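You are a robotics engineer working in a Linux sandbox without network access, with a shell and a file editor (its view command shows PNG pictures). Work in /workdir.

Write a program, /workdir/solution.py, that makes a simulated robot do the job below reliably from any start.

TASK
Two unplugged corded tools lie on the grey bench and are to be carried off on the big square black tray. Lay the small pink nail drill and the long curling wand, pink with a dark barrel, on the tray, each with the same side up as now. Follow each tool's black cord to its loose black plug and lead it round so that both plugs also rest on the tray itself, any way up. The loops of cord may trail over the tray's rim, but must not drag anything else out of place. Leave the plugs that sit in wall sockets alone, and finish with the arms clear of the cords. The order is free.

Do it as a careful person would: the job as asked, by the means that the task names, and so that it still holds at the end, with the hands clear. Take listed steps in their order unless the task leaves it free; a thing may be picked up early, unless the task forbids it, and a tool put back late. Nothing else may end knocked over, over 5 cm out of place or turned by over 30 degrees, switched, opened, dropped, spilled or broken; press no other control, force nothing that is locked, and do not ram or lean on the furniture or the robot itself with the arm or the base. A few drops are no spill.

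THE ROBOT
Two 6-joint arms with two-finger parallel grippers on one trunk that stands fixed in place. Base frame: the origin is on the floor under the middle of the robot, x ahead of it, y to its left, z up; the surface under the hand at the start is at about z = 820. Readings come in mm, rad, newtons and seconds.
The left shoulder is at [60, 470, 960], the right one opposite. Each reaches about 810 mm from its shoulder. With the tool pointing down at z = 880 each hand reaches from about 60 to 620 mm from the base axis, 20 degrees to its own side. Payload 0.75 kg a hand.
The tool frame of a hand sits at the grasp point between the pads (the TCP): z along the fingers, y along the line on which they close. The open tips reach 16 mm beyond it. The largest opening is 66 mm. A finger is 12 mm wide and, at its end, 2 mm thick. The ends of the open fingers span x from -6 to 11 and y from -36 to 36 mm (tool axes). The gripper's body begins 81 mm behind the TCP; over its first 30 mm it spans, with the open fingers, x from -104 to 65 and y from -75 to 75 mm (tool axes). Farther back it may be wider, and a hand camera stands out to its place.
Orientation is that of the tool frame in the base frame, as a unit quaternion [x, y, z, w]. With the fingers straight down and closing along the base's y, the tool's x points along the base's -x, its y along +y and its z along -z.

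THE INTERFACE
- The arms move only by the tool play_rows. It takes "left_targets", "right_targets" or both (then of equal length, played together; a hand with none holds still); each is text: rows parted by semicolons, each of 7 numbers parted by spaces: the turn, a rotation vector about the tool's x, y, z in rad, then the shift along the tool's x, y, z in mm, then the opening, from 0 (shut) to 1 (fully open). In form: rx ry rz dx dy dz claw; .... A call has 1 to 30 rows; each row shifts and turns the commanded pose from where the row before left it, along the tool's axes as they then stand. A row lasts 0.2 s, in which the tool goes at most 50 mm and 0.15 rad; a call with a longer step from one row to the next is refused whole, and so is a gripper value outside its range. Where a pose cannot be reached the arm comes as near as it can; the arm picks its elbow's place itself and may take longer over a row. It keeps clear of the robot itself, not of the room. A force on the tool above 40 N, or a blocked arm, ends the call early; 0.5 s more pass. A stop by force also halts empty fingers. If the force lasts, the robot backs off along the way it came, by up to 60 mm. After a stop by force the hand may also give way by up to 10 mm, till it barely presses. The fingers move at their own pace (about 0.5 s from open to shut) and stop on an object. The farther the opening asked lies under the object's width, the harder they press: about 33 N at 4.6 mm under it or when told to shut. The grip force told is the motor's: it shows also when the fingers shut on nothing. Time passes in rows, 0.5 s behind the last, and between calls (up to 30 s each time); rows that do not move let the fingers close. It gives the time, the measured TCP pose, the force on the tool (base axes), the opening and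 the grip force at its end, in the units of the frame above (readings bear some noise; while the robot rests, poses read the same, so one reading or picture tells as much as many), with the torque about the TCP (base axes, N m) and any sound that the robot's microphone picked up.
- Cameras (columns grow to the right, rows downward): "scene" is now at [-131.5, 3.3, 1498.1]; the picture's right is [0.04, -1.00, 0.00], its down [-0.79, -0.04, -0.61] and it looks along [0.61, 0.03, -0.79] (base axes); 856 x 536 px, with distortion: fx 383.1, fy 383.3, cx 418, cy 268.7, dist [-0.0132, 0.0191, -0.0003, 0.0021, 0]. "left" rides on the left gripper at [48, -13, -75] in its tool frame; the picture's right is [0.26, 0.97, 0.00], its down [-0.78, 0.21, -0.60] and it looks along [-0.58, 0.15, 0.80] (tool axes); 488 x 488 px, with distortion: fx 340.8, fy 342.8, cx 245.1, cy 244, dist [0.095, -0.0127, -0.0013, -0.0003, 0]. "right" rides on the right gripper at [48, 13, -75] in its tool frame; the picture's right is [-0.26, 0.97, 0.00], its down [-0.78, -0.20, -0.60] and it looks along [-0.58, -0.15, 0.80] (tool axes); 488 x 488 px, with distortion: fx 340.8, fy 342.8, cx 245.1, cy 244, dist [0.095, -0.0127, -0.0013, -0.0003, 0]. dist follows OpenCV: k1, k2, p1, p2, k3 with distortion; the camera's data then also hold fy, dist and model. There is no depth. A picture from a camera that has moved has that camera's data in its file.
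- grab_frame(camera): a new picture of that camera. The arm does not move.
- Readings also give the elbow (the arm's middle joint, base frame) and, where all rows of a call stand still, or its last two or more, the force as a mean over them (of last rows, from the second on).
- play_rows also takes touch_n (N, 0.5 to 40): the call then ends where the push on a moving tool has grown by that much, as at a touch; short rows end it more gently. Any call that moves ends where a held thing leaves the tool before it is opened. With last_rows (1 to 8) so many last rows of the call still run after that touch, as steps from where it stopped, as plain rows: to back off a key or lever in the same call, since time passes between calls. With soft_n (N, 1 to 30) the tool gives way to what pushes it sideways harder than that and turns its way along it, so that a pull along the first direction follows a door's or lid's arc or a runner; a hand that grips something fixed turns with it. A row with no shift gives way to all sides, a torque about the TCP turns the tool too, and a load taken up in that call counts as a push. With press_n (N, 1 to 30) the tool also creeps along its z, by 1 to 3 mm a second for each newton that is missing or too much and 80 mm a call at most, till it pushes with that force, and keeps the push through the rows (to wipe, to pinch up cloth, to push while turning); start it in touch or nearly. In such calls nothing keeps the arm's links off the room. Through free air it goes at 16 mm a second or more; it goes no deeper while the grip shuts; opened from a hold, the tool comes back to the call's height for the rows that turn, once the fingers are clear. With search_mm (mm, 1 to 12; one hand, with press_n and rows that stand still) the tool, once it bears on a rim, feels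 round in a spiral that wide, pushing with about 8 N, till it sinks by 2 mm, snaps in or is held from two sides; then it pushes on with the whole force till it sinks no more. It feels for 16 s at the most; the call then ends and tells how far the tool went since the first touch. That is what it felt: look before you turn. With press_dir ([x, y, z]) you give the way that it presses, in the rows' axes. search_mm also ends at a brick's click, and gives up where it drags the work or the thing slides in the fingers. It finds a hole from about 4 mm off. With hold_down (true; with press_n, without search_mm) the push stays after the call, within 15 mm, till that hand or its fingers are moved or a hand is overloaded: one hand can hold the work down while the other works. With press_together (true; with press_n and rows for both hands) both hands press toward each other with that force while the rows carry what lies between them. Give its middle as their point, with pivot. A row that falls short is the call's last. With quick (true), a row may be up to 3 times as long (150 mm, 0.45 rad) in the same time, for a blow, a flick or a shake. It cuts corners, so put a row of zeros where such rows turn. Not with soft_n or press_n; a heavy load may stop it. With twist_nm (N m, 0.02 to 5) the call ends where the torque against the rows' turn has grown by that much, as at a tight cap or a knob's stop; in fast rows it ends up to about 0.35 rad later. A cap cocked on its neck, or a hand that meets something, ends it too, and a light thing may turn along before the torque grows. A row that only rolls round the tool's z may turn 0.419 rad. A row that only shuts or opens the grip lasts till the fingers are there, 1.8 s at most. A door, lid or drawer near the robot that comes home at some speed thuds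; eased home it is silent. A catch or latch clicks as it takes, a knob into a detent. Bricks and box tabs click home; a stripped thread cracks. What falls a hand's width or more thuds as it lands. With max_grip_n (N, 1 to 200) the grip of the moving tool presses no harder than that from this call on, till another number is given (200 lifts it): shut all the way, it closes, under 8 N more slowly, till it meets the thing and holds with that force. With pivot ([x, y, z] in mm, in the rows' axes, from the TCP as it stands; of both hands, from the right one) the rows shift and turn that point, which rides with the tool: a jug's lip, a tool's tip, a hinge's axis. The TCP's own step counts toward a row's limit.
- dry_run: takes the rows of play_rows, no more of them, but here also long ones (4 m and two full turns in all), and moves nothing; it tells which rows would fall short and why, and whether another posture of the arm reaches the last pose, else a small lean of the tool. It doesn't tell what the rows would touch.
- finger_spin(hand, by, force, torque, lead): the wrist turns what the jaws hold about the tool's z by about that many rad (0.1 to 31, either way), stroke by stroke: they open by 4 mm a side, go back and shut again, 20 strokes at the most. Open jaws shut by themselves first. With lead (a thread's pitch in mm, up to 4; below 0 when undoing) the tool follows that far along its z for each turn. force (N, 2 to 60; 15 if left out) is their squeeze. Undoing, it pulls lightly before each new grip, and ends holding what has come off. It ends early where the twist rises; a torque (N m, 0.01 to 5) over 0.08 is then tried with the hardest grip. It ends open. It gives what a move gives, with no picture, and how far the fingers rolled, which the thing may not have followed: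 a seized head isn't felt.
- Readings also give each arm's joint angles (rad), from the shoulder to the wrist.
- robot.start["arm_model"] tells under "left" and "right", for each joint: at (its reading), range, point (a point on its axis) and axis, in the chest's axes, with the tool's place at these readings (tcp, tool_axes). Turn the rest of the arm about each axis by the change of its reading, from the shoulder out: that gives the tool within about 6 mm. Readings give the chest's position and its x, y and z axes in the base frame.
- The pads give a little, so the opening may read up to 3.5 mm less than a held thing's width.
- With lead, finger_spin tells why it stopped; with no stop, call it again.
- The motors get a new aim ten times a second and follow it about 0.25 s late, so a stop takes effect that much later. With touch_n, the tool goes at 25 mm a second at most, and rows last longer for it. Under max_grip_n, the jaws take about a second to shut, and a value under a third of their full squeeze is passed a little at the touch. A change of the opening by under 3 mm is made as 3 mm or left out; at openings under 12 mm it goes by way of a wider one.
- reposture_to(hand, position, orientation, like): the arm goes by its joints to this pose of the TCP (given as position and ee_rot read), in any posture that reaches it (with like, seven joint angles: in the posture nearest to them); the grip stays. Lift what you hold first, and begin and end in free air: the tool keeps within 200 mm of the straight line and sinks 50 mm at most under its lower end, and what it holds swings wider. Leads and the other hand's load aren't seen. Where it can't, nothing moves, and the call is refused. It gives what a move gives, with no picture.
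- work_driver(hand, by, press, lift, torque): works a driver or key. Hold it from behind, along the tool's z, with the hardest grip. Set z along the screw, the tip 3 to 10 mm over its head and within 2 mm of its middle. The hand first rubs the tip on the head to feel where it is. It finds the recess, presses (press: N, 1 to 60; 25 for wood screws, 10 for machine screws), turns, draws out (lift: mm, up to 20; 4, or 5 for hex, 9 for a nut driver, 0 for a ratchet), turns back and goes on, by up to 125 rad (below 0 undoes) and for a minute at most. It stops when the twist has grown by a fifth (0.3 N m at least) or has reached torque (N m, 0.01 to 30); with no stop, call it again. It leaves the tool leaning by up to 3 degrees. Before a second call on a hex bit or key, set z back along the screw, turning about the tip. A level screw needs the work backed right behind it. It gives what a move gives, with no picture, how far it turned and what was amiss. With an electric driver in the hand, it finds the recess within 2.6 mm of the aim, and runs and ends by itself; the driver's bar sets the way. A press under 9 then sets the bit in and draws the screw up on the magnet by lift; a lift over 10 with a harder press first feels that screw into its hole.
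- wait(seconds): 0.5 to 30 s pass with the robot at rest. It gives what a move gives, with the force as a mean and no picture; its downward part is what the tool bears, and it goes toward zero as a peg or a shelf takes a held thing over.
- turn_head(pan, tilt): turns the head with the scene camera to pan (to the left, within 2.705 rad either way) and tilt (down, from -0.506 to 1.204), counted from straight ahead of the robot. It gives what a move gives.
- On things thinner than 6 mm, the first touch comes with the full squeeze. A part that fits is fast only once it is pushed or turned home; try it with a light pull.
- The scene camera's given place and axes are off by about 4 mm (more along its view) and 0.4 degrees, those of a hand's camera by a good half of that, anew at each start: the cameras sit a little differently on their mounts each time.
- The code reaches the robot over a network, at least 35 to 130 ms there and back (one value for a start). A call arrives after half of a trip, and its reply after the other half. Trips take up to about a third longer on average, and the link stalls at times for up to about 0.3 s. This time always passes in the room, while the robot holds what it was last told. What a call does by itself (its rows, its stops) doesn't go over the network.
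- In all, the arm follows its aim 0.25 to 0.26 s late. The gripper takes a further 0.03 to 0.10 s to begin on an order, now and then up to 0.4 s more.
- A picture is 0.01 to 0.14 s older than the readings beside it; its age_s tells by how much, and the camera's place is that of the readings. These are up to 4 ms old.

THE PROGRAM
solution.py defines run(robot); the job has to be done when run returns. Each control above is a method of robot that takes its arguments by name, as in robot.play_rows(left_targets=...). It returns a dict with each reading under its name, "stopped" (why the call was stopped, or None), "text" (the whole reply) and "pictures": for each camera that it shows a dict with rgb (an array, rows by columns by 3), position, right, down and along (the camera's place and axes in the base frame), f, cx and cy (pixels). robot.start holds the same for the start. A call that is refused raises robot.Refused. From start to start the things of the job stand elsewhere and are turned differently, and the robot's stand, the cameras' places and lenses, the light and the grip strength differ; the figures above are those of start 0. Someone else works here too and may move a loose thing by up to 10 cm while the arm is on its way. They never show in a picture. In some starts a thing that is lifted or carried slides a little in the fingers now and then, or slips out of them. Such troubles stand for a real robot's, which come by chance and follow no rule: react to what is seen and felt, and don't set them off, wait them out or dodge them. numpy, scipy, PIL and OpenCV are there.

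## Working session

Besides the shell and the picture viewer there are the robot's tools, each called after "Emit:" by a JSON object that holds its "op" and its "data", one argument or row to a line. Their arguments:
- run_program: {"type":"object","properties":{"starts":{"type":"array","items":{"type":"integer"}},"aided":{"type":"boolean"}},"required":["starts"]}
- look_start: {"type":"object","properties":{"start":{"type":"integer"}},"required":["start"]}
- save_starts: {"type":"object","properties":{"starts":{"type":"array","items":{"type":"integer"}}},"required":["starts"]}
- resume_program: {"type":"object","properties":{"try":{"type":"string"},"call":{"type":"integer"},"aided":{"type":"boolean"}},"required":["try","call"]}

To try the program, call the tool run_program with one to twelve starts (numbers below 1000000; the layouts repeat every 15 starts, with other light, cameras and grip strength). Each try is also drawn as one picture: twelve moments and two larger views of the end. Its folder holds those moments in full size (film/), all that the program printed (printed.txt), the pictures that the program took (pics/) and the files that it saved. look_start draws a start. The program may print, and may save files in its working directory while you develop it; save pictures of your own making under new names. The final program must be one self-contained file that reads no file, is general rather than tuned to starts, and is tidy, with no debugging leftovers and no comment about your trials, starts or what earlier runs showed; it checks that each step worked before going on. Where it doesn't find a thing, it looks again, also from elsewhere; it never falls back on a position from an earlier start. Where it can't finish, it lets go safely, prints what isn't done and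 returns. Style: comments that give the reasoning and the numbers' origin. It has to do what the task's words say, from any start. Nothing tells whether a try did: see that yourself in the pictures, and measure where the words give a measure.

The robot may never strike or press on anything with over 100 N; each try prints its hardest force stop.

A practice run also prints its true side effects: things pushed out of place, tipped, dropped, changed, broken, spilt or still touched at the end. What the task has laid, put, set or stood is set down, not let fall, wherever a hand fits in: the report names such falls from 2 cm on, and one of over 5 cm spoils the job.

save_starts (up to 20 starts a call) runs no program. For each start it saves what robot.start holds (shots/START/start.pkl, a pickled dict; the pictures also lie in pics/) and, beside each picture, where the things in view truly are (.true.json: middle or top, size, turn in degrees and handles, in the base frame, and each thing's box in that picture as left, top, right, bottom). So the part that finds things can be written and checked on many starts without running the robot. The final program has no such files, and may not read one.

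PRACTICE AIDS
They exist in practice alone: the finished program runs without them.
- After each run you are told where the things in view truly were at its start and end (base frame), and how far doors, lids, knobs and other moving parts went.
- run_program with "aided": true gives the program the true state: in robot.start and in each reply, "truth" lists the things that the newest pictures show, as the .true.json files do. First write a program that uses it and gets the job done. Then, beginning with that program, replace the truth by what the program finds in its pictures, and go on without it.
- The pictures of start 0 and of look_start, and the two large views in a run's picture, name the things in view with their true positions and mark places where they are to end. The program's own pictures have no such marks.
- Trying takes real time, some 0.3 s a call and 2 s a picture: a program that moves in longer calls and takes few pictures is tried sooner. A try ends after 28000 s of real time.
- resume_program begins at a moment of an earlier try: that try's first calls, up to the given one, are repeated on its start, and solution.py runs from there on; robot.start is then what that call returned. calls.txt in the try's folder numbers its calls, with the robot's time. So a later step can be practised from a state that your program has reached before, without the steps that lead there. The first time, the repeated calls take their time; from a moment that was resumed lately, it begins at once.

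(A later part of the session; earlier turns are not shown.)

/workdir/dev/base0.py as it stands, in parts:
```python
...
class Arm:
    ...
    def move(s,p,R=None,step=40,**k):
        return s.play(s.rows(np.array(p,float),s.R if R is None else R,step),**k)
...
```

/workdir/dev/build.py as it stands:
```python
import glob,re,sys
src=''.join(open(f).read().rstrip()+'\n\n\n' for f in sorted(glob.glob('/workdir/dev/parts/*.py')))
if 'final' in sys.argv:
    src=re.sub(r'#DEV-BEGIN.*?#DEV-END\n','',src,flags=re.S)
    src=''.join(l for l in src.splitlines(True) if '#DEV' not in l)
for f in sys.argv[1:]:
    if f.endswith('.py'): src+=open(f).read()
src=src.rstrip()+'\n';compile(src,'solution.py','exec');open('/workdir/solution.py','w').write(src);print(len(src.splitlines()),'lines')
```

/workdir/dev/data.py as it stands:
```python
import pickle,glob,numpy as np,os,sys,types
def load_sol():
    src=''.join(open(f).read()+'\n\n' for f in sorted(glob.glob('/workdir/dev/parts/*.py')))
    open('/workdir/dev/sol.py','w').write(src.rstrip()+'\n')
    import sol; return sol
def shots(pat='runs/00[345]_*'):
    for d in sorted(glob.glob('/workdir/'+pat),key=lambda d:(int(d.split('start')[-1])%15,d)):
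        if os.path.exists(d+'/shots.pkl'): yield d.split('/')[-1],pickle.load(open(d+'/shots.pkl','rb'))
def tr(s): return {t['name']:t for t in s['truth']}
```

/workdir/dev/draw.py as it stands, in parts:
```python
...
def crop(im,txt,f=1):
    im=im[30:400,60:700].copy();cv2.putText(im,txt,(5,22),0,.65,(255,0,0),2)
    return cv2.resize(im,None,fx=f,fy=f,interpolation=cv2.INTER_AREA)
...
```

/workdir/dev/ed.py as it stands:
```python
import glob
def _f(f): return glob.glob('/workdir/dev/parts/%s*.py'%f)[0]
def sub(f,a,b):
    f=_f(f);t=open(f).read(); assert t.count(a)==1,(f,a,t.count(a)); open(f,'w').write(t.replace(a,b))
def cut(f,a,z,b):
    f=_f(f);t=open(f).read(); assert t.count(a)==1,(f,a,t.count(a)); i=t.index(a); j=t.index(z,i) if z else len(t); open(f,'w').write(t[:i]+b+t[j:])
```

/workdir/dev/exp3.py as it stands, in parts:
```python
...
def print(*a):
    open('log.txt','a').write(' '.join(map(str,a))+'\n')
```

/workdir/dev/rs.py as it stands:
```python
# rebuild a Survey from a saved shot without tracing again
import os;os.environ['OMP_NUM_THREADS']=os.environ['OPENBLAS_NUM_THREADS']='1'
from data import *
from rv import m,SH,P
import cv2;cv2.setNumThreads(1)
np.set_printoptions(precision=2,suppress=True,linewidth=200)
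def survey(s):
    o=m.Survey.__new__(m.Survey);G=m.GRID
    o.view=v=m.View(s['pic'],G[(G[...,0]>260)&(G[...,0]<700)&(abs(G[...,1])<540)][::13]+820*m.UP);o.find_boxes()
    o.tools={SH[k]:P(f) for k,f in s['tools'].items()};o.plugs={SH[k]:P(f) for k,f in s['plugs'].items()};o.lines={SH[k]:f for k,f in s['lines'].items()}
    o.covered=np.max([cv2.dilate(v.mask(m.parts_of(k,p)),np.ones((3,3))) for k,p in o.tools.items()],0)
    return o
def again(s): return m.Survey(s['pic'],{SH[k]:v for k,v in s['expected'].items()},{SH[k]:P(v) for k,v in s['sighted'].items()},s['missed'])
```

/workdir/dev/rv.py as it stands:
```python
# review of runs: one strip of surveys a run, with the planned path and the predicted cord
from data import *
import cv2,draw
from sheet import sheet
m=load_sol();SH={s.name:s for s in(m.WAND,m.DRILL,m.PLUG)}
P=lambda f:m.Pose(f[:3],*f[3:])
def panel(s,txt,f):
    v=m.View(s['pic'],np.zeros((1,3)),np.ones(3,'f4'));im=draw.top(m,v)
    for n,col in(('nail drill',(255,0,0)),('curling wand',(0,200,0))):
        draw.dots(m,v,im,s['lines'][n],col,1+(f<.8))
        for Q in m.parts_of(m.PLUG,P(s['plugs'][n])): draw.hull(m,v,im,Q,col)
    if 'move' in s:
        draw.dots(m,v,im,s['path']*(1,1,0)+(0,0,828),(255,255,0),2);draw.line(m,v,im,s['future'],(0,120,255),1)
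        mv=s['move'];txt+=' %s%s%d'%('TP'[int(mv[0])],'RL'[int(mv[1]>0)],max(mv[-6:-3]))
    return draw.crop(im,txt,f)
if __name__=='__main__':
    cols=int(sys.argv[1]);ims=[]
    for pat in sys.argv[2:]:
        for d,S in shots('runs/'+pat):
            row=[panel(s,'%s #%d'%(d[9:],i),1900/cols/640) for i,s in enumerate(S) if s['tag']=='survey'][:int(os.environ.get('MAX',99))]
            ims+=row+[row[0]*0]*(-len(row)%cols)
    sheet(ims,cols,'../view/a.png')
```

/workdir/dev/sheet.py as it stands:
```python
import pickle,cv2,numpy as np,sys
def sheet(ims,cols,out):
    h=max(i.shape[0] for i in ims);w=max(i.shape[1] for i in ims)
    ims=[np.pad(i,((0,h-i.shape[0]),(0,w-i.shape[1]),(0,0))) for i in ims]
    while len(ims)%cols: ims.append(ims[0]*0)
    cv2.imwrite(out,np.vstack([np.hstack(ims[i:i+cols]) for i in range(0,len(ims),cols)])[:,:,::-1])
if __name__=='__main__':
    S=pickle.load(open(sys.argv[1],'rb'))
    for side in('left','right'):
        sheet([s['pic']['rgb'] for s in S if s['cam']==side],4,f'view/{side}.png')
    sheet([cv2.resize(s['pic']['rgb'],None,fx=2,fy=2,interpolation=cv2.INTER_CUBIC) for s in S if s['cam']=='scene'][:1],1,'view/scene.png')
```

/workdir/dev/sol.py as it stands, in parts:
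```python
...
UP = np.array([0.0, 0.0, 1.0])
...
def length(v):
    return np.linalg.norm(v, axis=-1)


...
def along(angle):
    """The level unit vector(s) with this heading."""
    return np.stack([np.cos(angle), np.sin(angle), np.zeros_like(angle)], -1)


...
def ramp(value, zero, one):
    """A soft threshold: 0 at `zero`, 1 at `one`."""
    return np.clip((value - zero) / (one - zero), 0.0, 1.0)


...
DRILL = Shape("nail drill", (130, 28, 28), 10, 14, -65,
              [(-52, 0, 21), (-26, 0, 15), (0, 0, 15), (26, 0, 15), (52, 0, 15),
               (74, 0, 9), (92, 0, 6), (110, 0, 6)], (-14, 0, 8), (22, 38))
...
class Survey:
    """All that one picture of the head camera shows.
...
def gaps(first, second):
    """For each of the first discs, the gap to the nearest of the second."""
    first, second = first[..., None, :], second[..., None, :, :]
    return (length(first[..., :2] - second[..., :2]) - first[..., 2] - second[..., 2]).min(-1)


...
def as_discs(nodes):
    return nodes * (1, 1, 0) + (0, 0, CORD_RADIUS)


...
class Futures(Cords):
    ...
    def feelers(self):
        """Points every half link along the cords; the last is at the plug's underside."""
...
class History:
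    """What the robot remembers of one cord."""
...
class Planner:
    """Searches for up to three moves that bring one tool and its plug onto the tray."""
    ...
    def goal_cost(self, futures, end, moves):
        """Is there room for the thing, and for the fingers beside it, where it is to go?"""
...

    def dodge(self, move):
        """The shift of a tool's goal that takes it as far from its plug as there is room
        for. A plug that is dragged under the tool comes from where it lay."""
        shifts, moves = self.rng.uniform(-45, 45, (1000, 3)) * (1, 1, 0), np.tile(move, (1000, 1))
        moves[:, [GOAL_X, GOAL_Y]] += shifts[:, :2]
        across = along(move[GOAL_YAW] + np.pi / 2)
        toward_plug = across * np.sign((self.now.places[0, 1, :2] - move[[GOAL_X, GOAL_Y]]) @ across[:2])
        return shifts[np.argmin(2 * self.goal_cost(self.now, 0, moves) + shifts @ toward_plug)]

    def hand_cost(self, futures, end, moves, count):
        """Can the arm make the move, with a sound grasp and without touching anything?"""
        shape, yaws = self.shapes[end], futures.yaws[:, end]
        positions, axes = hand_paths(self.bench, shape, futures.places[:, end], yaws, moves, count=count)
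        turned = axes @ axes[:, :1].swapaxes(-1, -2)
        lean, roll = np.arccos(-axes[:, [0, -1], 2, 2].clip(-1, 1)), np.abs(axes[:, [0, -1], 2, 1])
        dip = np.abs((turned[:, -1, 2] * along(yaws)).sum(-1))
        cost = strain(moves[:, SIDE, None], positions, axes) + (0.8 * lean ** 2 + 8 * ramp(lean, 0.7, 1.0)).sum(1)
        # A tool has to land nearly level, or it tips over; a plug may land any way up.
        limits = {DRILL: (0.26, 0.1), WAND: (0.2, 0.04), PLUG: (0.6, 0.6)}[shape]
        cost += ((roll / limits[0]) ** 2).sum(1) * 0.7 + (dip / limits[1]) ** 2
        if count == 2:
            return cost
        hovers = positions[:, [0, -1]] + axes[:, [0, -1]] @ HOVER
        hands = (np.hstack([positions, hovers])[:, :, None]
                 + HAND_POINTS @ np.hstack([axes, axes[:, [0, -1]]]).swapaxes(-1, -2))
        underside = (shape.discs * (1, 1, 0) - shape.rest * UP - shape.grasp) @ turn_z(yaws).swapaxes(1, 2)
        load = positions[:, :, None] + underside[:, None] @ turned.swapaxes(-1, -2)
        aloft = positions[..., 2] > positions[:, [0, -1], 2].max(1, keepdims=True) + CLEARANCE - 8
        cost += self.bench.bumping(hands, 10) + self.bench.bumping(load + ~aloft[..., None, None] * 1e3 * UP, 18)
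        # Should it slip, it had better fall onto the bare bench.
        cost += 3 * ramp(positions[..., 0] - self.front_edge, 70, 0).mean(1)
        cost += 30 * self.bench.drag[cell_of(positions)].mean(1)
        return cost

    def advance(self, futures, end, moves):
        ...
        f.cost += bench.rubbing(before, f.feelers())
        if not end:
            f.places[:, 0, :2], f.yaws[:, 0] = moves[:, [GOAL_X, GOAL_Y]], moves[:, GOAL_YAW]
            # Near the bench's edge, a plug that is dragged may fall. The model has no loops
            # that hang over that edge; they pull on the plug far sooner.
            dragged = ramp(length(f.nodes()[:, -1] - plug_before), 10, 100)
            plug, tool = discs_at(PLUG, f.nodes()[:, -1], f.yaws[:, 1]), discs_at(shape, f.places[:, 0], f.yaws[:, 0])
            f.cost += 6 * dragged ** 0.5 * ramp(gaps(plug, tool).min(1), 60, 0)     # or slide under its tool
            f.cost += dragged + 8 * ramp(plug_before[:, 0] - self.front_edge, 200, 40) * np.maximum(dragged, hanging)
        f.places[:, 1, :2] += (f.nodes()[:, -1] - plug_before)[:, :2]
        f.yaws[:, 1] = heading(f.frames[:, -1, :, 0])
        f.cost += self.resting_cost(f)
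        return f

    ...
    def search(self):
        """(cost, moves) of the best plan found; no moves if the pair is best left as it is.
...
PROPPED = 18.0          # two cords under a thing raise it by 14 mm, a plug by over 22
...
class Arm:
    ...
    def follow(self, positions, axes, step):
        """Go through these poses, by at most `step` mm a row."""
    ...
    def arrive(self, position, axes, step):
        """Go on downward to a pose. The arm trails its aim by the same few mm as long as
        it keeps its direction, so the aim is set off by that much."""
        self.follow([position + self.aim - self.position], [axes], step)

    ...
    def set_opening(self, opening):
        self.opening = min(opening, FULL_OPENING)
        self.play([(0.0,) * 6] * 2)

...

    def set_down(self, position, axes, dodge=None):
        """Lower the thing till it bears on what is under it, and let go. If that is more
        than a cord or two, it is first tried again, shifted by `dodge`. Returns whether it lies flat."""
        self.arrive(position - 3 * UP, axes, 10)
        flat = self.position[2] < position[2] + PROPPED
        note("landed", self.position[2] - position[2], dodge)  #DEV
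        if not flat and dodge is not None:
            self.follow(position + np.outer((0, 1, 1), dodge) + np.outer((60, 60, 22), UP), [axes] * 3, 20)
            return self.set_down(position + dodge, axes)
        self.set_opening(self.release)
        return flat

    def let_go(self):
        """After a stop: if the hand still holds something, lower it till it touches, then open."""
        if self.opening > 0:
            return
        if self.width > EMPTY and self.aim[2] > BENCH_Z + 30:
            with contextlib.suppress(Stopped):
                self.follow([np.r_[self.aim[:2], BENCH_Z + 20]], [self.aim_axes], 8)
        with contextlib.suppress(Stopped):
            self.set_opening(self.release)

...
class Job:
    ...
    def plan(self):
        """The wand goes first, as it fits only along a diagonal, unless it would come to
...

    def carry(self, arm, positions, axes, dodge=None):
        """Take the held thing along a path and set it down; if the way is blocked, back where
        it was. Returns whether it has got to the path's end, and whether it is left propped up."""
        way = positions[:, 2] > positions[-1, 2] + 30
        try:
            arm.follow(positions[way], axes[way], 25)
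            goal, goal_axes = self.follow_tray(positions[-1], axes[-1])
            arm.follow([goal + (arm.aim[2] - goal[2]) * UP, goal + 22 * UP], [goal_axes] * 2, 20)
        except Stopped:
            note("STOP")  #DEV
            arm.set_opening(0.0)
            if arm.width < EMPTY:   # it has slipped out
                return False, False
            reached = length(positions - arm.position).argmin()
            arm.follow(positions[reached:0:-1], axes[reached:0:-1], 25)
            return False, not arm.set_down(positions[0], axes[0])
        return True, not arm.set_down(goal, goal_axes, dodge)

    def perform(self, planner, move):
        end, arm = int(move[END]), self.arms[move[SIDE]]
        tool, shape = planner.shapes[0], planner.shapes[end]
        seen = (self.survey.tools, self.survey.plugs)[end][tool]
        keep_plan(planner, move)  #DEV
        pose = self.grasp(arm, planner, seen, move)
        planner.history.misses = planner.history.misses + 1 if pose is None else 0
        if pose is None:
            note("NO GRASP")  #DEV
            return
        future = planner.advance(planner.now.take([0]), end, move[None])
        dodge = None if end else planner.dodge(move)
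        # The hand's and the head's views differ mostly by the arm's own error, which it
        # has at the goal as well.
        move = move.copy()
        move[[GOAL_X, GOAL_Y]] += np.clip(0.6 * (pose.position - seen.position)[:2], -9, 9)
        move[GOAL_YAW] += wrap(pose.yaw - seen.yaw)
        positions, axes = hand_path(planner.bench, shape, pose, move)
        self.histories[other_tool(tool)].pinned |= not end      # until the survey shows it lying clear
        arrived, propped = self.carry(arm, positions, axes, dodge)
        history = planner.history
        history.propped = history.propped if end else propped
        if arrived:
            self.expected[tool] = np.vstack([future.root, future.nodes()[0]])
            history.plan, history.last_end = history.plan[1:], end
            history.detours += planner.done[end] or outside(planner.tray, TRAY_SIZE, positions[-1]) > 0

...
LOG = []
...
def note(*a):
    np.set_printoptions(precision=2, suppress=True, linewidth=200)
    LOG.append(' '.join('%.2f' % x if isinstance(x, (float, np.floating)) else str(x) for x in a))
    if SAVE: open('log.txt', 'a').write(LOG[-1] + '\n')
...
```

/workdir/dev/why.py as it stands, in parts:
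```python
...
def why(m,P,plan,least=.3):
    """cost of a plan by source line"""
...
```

```bash
cd /workdir/dev && for s in 183 189 192; do echo == $s; cut -c1-120 ../runs/024_start$s/log.txt | grep "^SURVEY\|^PLAN\|^close\|NO GR\|landed" | tr '\n' '|' | sed 's/SURVEY/\nS/g'; echo; done; MAX=8 python rv.py 4 '024_start183'
```

```text
== 183

S 0 ('curl', 0, 0, 424) ('nail', 0, 0, 184)|PLAN curling wand 13.46 |close 3 plug [-1.3 -9.  -8.8] 0.20 -0.16 match 0.89|close 4 plug [6.1 5.6 1.2] -0.32 -0.25 match 0.68|landed 4.54 None|
S 6 ('curl', 0, 1, 372) ('nail', 0, 0, 184)|PLAN curling wand 5.30 |close 7 curling wand [27.4  3.1  1.5] 0.06 0.00 match 0.82|close 8 curling wand [-12.9   0.7  -3. ] 0.00 0.00 match 0.79|landed 26.85 [-21.45  35.03  -0.  ]|landed 22.85 None|
S 10 ('curl', 0, 1, 352) ('nail', 0, 0, 184)|PLAN curling wand 6.47 |close 11 curling wand [6.2 0.5 1. ] 0.01 0.00 match 0.94|close 12 curling wand [-0.8 -1.1 -1. ] -0.00 0.00 match 0.78|landed 3.55 [ 18.1 -23.6  -0. ]|
S 14 ('curl', 1, 1, 348) ('nail', 0, 0, 184)|PLAN nail drill 6.88 |close 15 plug [5.8 2.8 1.2] 0.00 0.04 match 0.97|close 16 plug [-1.5 -0.7  1.2] 0.00 0.00 match 0.95|landed 1.76 None|
S 18 ('curl', 1, 1, 344) ('nail', 0, 1, 204)|PLAN nail drill 3.43 |close 19 nail drill [ 6.6  1.4 -1. ] 0.01 0.00 match 0.88|close 20 nail drill [-1.  -0.2 -0.5] -0.00 0.00 match 0.81|landed -2.19 [-13.97  17.72  -0.  ]|
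S 22 ('curl', 1, 1, 344) ('nail', 1, 1, 320)|
== 189

S 0 ('curl', 0, 0, 248) ('nail', 0, 0, 88)|PLAN curling wand 10.20 |close 3 curling wand [  0.7 -10.5  -1. ] -0.01 0.00 match 0.93|close 4 curling wand [ 0.1  1.5 -0.5] 0.00 0.00 match 0.94|landed 12.09 [16.77 42.53  0.  ]|
S 6 ('curl', 1, 0, 220) ('nail', 0, 0, 88)|PLAN curling wand 2.19 |close 7 plug [  1.7 -12.   -1.2] 0.03 0.04 match 0.95|close 8 plug [ 1.1  1.1 -1.2] 0.00 0.34 match 0.94|landed -1.82 None|
S 10 ('curl', 1, 1, 308) ('nail', 0, 0, 88)|PLAN nail drill 7.68 |close 11 plug [ 12.5 -10.7  -5. ] 0.47 -0.04 match 0.90|NO GRASP|
S 12 ('curl', 1, 1, 308) ('nail', 0, 0, 88)|PLAN nail drill 9.34 |close 13 nail drill [  6.1 -16.6   0. ] 0.00 0.00 match 0.90|close 14 nail drill [-3.2  1.4 -1.5] 0.00 0.00 match 0.86|landed 1.96 [ 18.13 -44.11   0.  ]|
S 16 ('curl', 1, 1, 308) ('nail', 1, 0, 160)|PLAN nail drill 3.78 |close 17 plug [14.8 -1.1 -7.5] 0.40 1.04 match 0.87|NO GRASP|
S 18 ('curl', 1, 1, 308) ('nail', 1, 0, 160)|PLAN nail drill 4.17 |close 19 plug [-0.8 -3.  -3.8] 0.00 1.10 match 0.92|close 20 plug [-0.5 -2.1 -5. ] 0.01 1.10 match 0.89|landed -2.22 None|
S 22 ('curl', 1, 1, 308) ('nail', 1, 1, 260)|
== 192

S 0 ('curl', 0, 0, 72) ('nail', 0, 0, 364)|PLAN curling wand 7.41 |close 3 plug [ 0.8 -5.  -1.2] 0.03 -0.03 match 0.97|close 4 plug [-0.6  0.  -1.2] 0.00 0.00 match 0.97|landed -1.61 None|
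S 6 ('curl', 0, 0, 140) ('nail', 0, 0, 364)|PLAN curling wand 4.66 |close 7 curling wand [ 5.6 -3.3 -5. ] -0.00 0.00 match 0.94|close 8 curling wand [ 6.6 -1.5 -4.5] -0.01 0.00 match 0.95|landed -1.25 [-20.7   28.47   0.  ]|
S 10 ('curl', 1, 0, 184) ('nail', 0, 0, 364)|PLAN curling wand 2.14 |close 11 plug [-2.2 -3.6 -2.5] 0.49 0.21 match 0.96|NO GRASP|
S 12 ('curl', 1, 0, 176) ('nail', 0, 0, 364)|PLAN curling wand 2.10 |close 13 plug [ 2.   0.1 -1.2] -0.03 0.28 match 0.97|close 14 plug [-2.7  1.5  3.8] -0.03 0.29 match 0.97|landed -0.64 None|
S 16 ('curl', 1, 1, 252) ('nail', 0, 0, 364)|PLAN nail drill 5.61 |close 17 nail drill [ -6.2 -19.6   2. ] 0.06 0.00 match 0.91|close 18 nail drill [ 0.6  6.1 -0.5] 0.01 0.00 match 0.78|landed -1.15 [ 17.69 -42.98   0.  ]|
S 20 ('curl', 1, 1, 248) ('nail', 1, 0, 368)|PLAN nail drill 4.75 |close 21 plug [  6.6 -16.2   0. ] -2.83 -0.06 match 0.80|NO GRASP|
S 22 ('curl', 1, 1, 248) ('nail', 1, 0, 368)|PLAN nail drill 6.67 |close 23 plug [-8.9 -0.8 -5. ] -3.05 0.00 match 0.84|close 24 plug [-2.7  5.4 -7.5] -3.14 0.00 match 0.84|landed 4.10 None|
S 26 ('curl', 1, 1, 248) ('nail', 1, 1, 368)|
```

View /workdir/view/a.png

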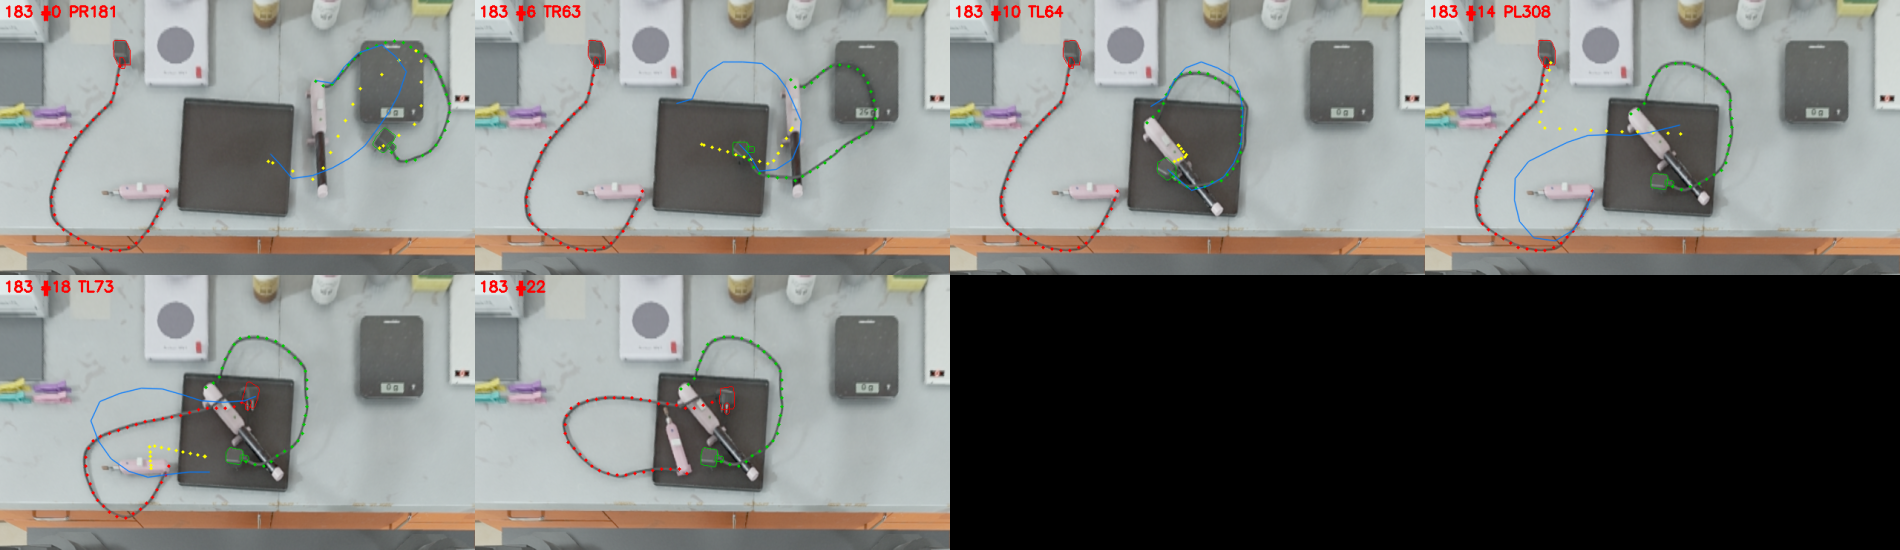

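```bash
cd /workdir/dev && cat > e4.py <<'E'
from ed import *
cut('80','    def set_down(self, position, axes, dodge=None):','    def let_go','''    def set_down(self, position, axes, dodges=()):
        """Lower the thing till it bears on what is under it, and let go. If that is more than
        a cord or two, it is first tried again, shifted by each of `dodges`. Returns whether it lies flat."""
        place, dodges = position, list(dodges)
        while True:
            self.arrive(place - 3 * UP, axes, 10)
            flat = self.position[2] < place[2] + PROPPED
            note("landed", self.position[2] - place[2], place - position)  #DEV
            if flat or not dodges:
                self.set_opening(self.release)
                return flat
            last, place = place, position + dodges.pop(0)
            self.follow([last + 60 * UP, place + 60 * UP, place + 22 * UP], [axes] * 3, 20)

''')
cut('75','    def dodge(self, move):','    def hand_cost','''    def dodges(self, move):
        """Shifts of a tool's goal to either side, as far as there is room, should its plug be
        dragged under it. The first is away from where that lies now."""
        shifts, moves = self.rng.uniform(-45, 45, (1000, 3)) * (1, 1, 0), np.tile(move, (1000, 1))
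        moves[:, [GOAL_X, GOAL_Y]] += shifts[:, :2]
        cost, across = 2 * self.goal_cost(self.now, 0, moves), along(move[GOAL_YAW] + np.pi / 2)
        toward_plug = across * np.sign((self.now.places[0, 1, :2] - move[[GOAL_X, GOAL_Y]]) @ across[:2])
        return [shifts[np.argmin(cost + shifts @ way)] for way in (toward_plug, -toward_plug)]

''')
sub('75','''        dip = np.abs((turned[:, -1, 2] * along(yaws)).sum(-1))
''','''        askew = length((turned[:, -1] @ along(yaws)[..., None])[..., 0] - along(moves[:, GOAL_YAW]))
''')
sub('75','(dip / limits[1])','(askew / limits[1])')
sub('75','''        # A tool has to land nearly level, or it tips over; a plug may land any way up.
''','''        # Leaning to reach far, the hand turns its load. A tool has to land nearly level, or it
        # tips over, and heading as planned; a plug may land any way up.
''')
sub('75','''            f.cost += dragged + 8''','''            if shape is DRILL:      # it has no stand, so a cord under it tilts it
                f.cost += 2.5 * ramp(gaps(as_discs(f.feelers()[:, 4:]), tool).min(1), 15, -5)
            f.cost += dragged + 8''')
sub('90','def carry(self, arm, positions, axes, dodge=None):','def carry(self, arm, positions, axes, dodges=()):')
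sub('90','arm.set_down(goal, goal_axes, dodge)','arm.set_down(goal, goal_axes, dodges)')
sub('90','dodge = None if end else planner.dodge(move)','dodges = () if end else planner.dodges(move)')
sub('90','self.carry(arm, positions, axes, dodge)','self.carry(arm, positions, axes, dodges)')
E
python e4.py; python build.py; cat > t33.py <<'E'
# offline replan at a logged survey: run:shot:tool
from rs import *
import time,draw
from why import why
from sheet import sheet
from multiprocessing import Pool
def job(a):
    d,i,t,seed=a.split(':');S=next(shots('runs/'+d))[1];s=S[int(i)];sh=dict(w=m.WAND,d=m.DRILL)[t];nm={x.name:x for x in(m.WAND,m.DRILL)}
    sv=m.Survey(s['pic'],{nm[k]:v for k,v in s['expected'].items()});im=draw.top(m,sv.view);H=m.History();m.Planner(m.Survey(S[0]['pic']),sh,H,None)
    m.LOG.clear();t=time.time();Pl=m.Planner(sv,sh,H,np.random.default_rng(int(seed)));c,plan=Pl.search()
    print(a,'%.1f %s %s %.0fs'%(c,' '.join('%s%s%d'%('TP'[int(v[0])],'RL'[int(v[1]>0)],max(v[-6:-3])) for v in plan),''.join(l[9:] for l in m.LOG),time.time()-t),'\n    ',why(m,Pl,plan,.45),flush=True)
    draw.plan(m,sv,Pl,plan,im);return draw.crop(im,a[-9:],.75)
sheet(Pool(2).map(job,sys.argv[1:],1),4,'../view/a.png')
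E
python t33.py '024*190:16:d:0' '024*190:16:d:1' '024*190:0:w:0' '022*172:0:w:0'
```

```text
2170 lines
024*190:16:d:0 8.4 PL300 TL147  [(10.8, [1, 0])] [(8.4, [1, 0])] 109s 
     8.1 miss [0. 0.] 0 adva:((0.002 if end else 0.008) * (posi=0.8; 0 adva:bench.rubbing(before, after)=0.5; 0 rele:(futures.energy() / 5e4) ** 2=0.5; 1 goal:rest=0.9; 1 adva:((0.002 if end else 0.008) * (posi=1.0; 1 rest:rest=0.7
024*190:16:d:1 9.8 TL75 PL70  [(10.9, [0, 1])] [(9.9, [0, 1])] [(9.8, [0, 1])] 210s 
     9.4 miss [0. 0.] 0 goal:np.where(margin > 0, 5 * ramp(marg=0.6; 0 goal:rest=0.5; 0 adva:bench.rubbing(before, after)=1.8; 1 adva:0.02 * (low * length(after - befor=0.6; 1 rest:rest=1.7; 9 fina:0.05 * inside.sum(1)=0.5
024*190:0:w:0 9.5 TR82 PR231  [(11.5, [0, 1])] [(10.1, [0, 1])] [(9.5, [0, 1])] 181s 
     9.6 miss [0. 0.] 0 hand:strain(moves[:, SIDE, None], posit=0.5; 0 hand:((roll / limits[0]) ** 2).sum(1) *=3.8; 0 rele:(futures.energy() / 5e4) ** 2=0.8; 1 adva:((0.002 if end else 0.008) * (posi=0.7
022*172:0:w:0 11.8 PR225 TR91  [(13.3, [1, 0])] [(12.8, [1, 0])] [(11.8, [1, 0])] 186s 
     11.3 miss [0. 0.] 0 hand:strain(moves[:, SIDE, None], posit=0.7; 0 adva:((0.002 if end else 0.008) * (posi=0.7; 0 rele:(futures.energy() / 5e4) ** 2=0.7; 1 hand:strain(moves[:, SIDE, None], posit=0.5; 1 hand:((roll / limits[0]) ** 2).sum(1) *=4.6; 1 adva:((0.002 if end else 0.008) * (posi=0.6; 1 rele:(futures.energy() / 5e4) ** 2=0.8
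```

View /workdir/view/a.png

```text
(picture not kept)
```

```bash
cd /workdir/dev && python build.py && grep -c "dodges" ../solution.py && tail -3 ../solution.py | cut -c1-100
```

```text
2170 lines
10
    planner.advance(f, e, move[None])
    [s for s in SHOTS if s['tag'] == 'survey'][-1].update(move=move, tool=planner.shapes[0].name, pa
#DEV-END
```

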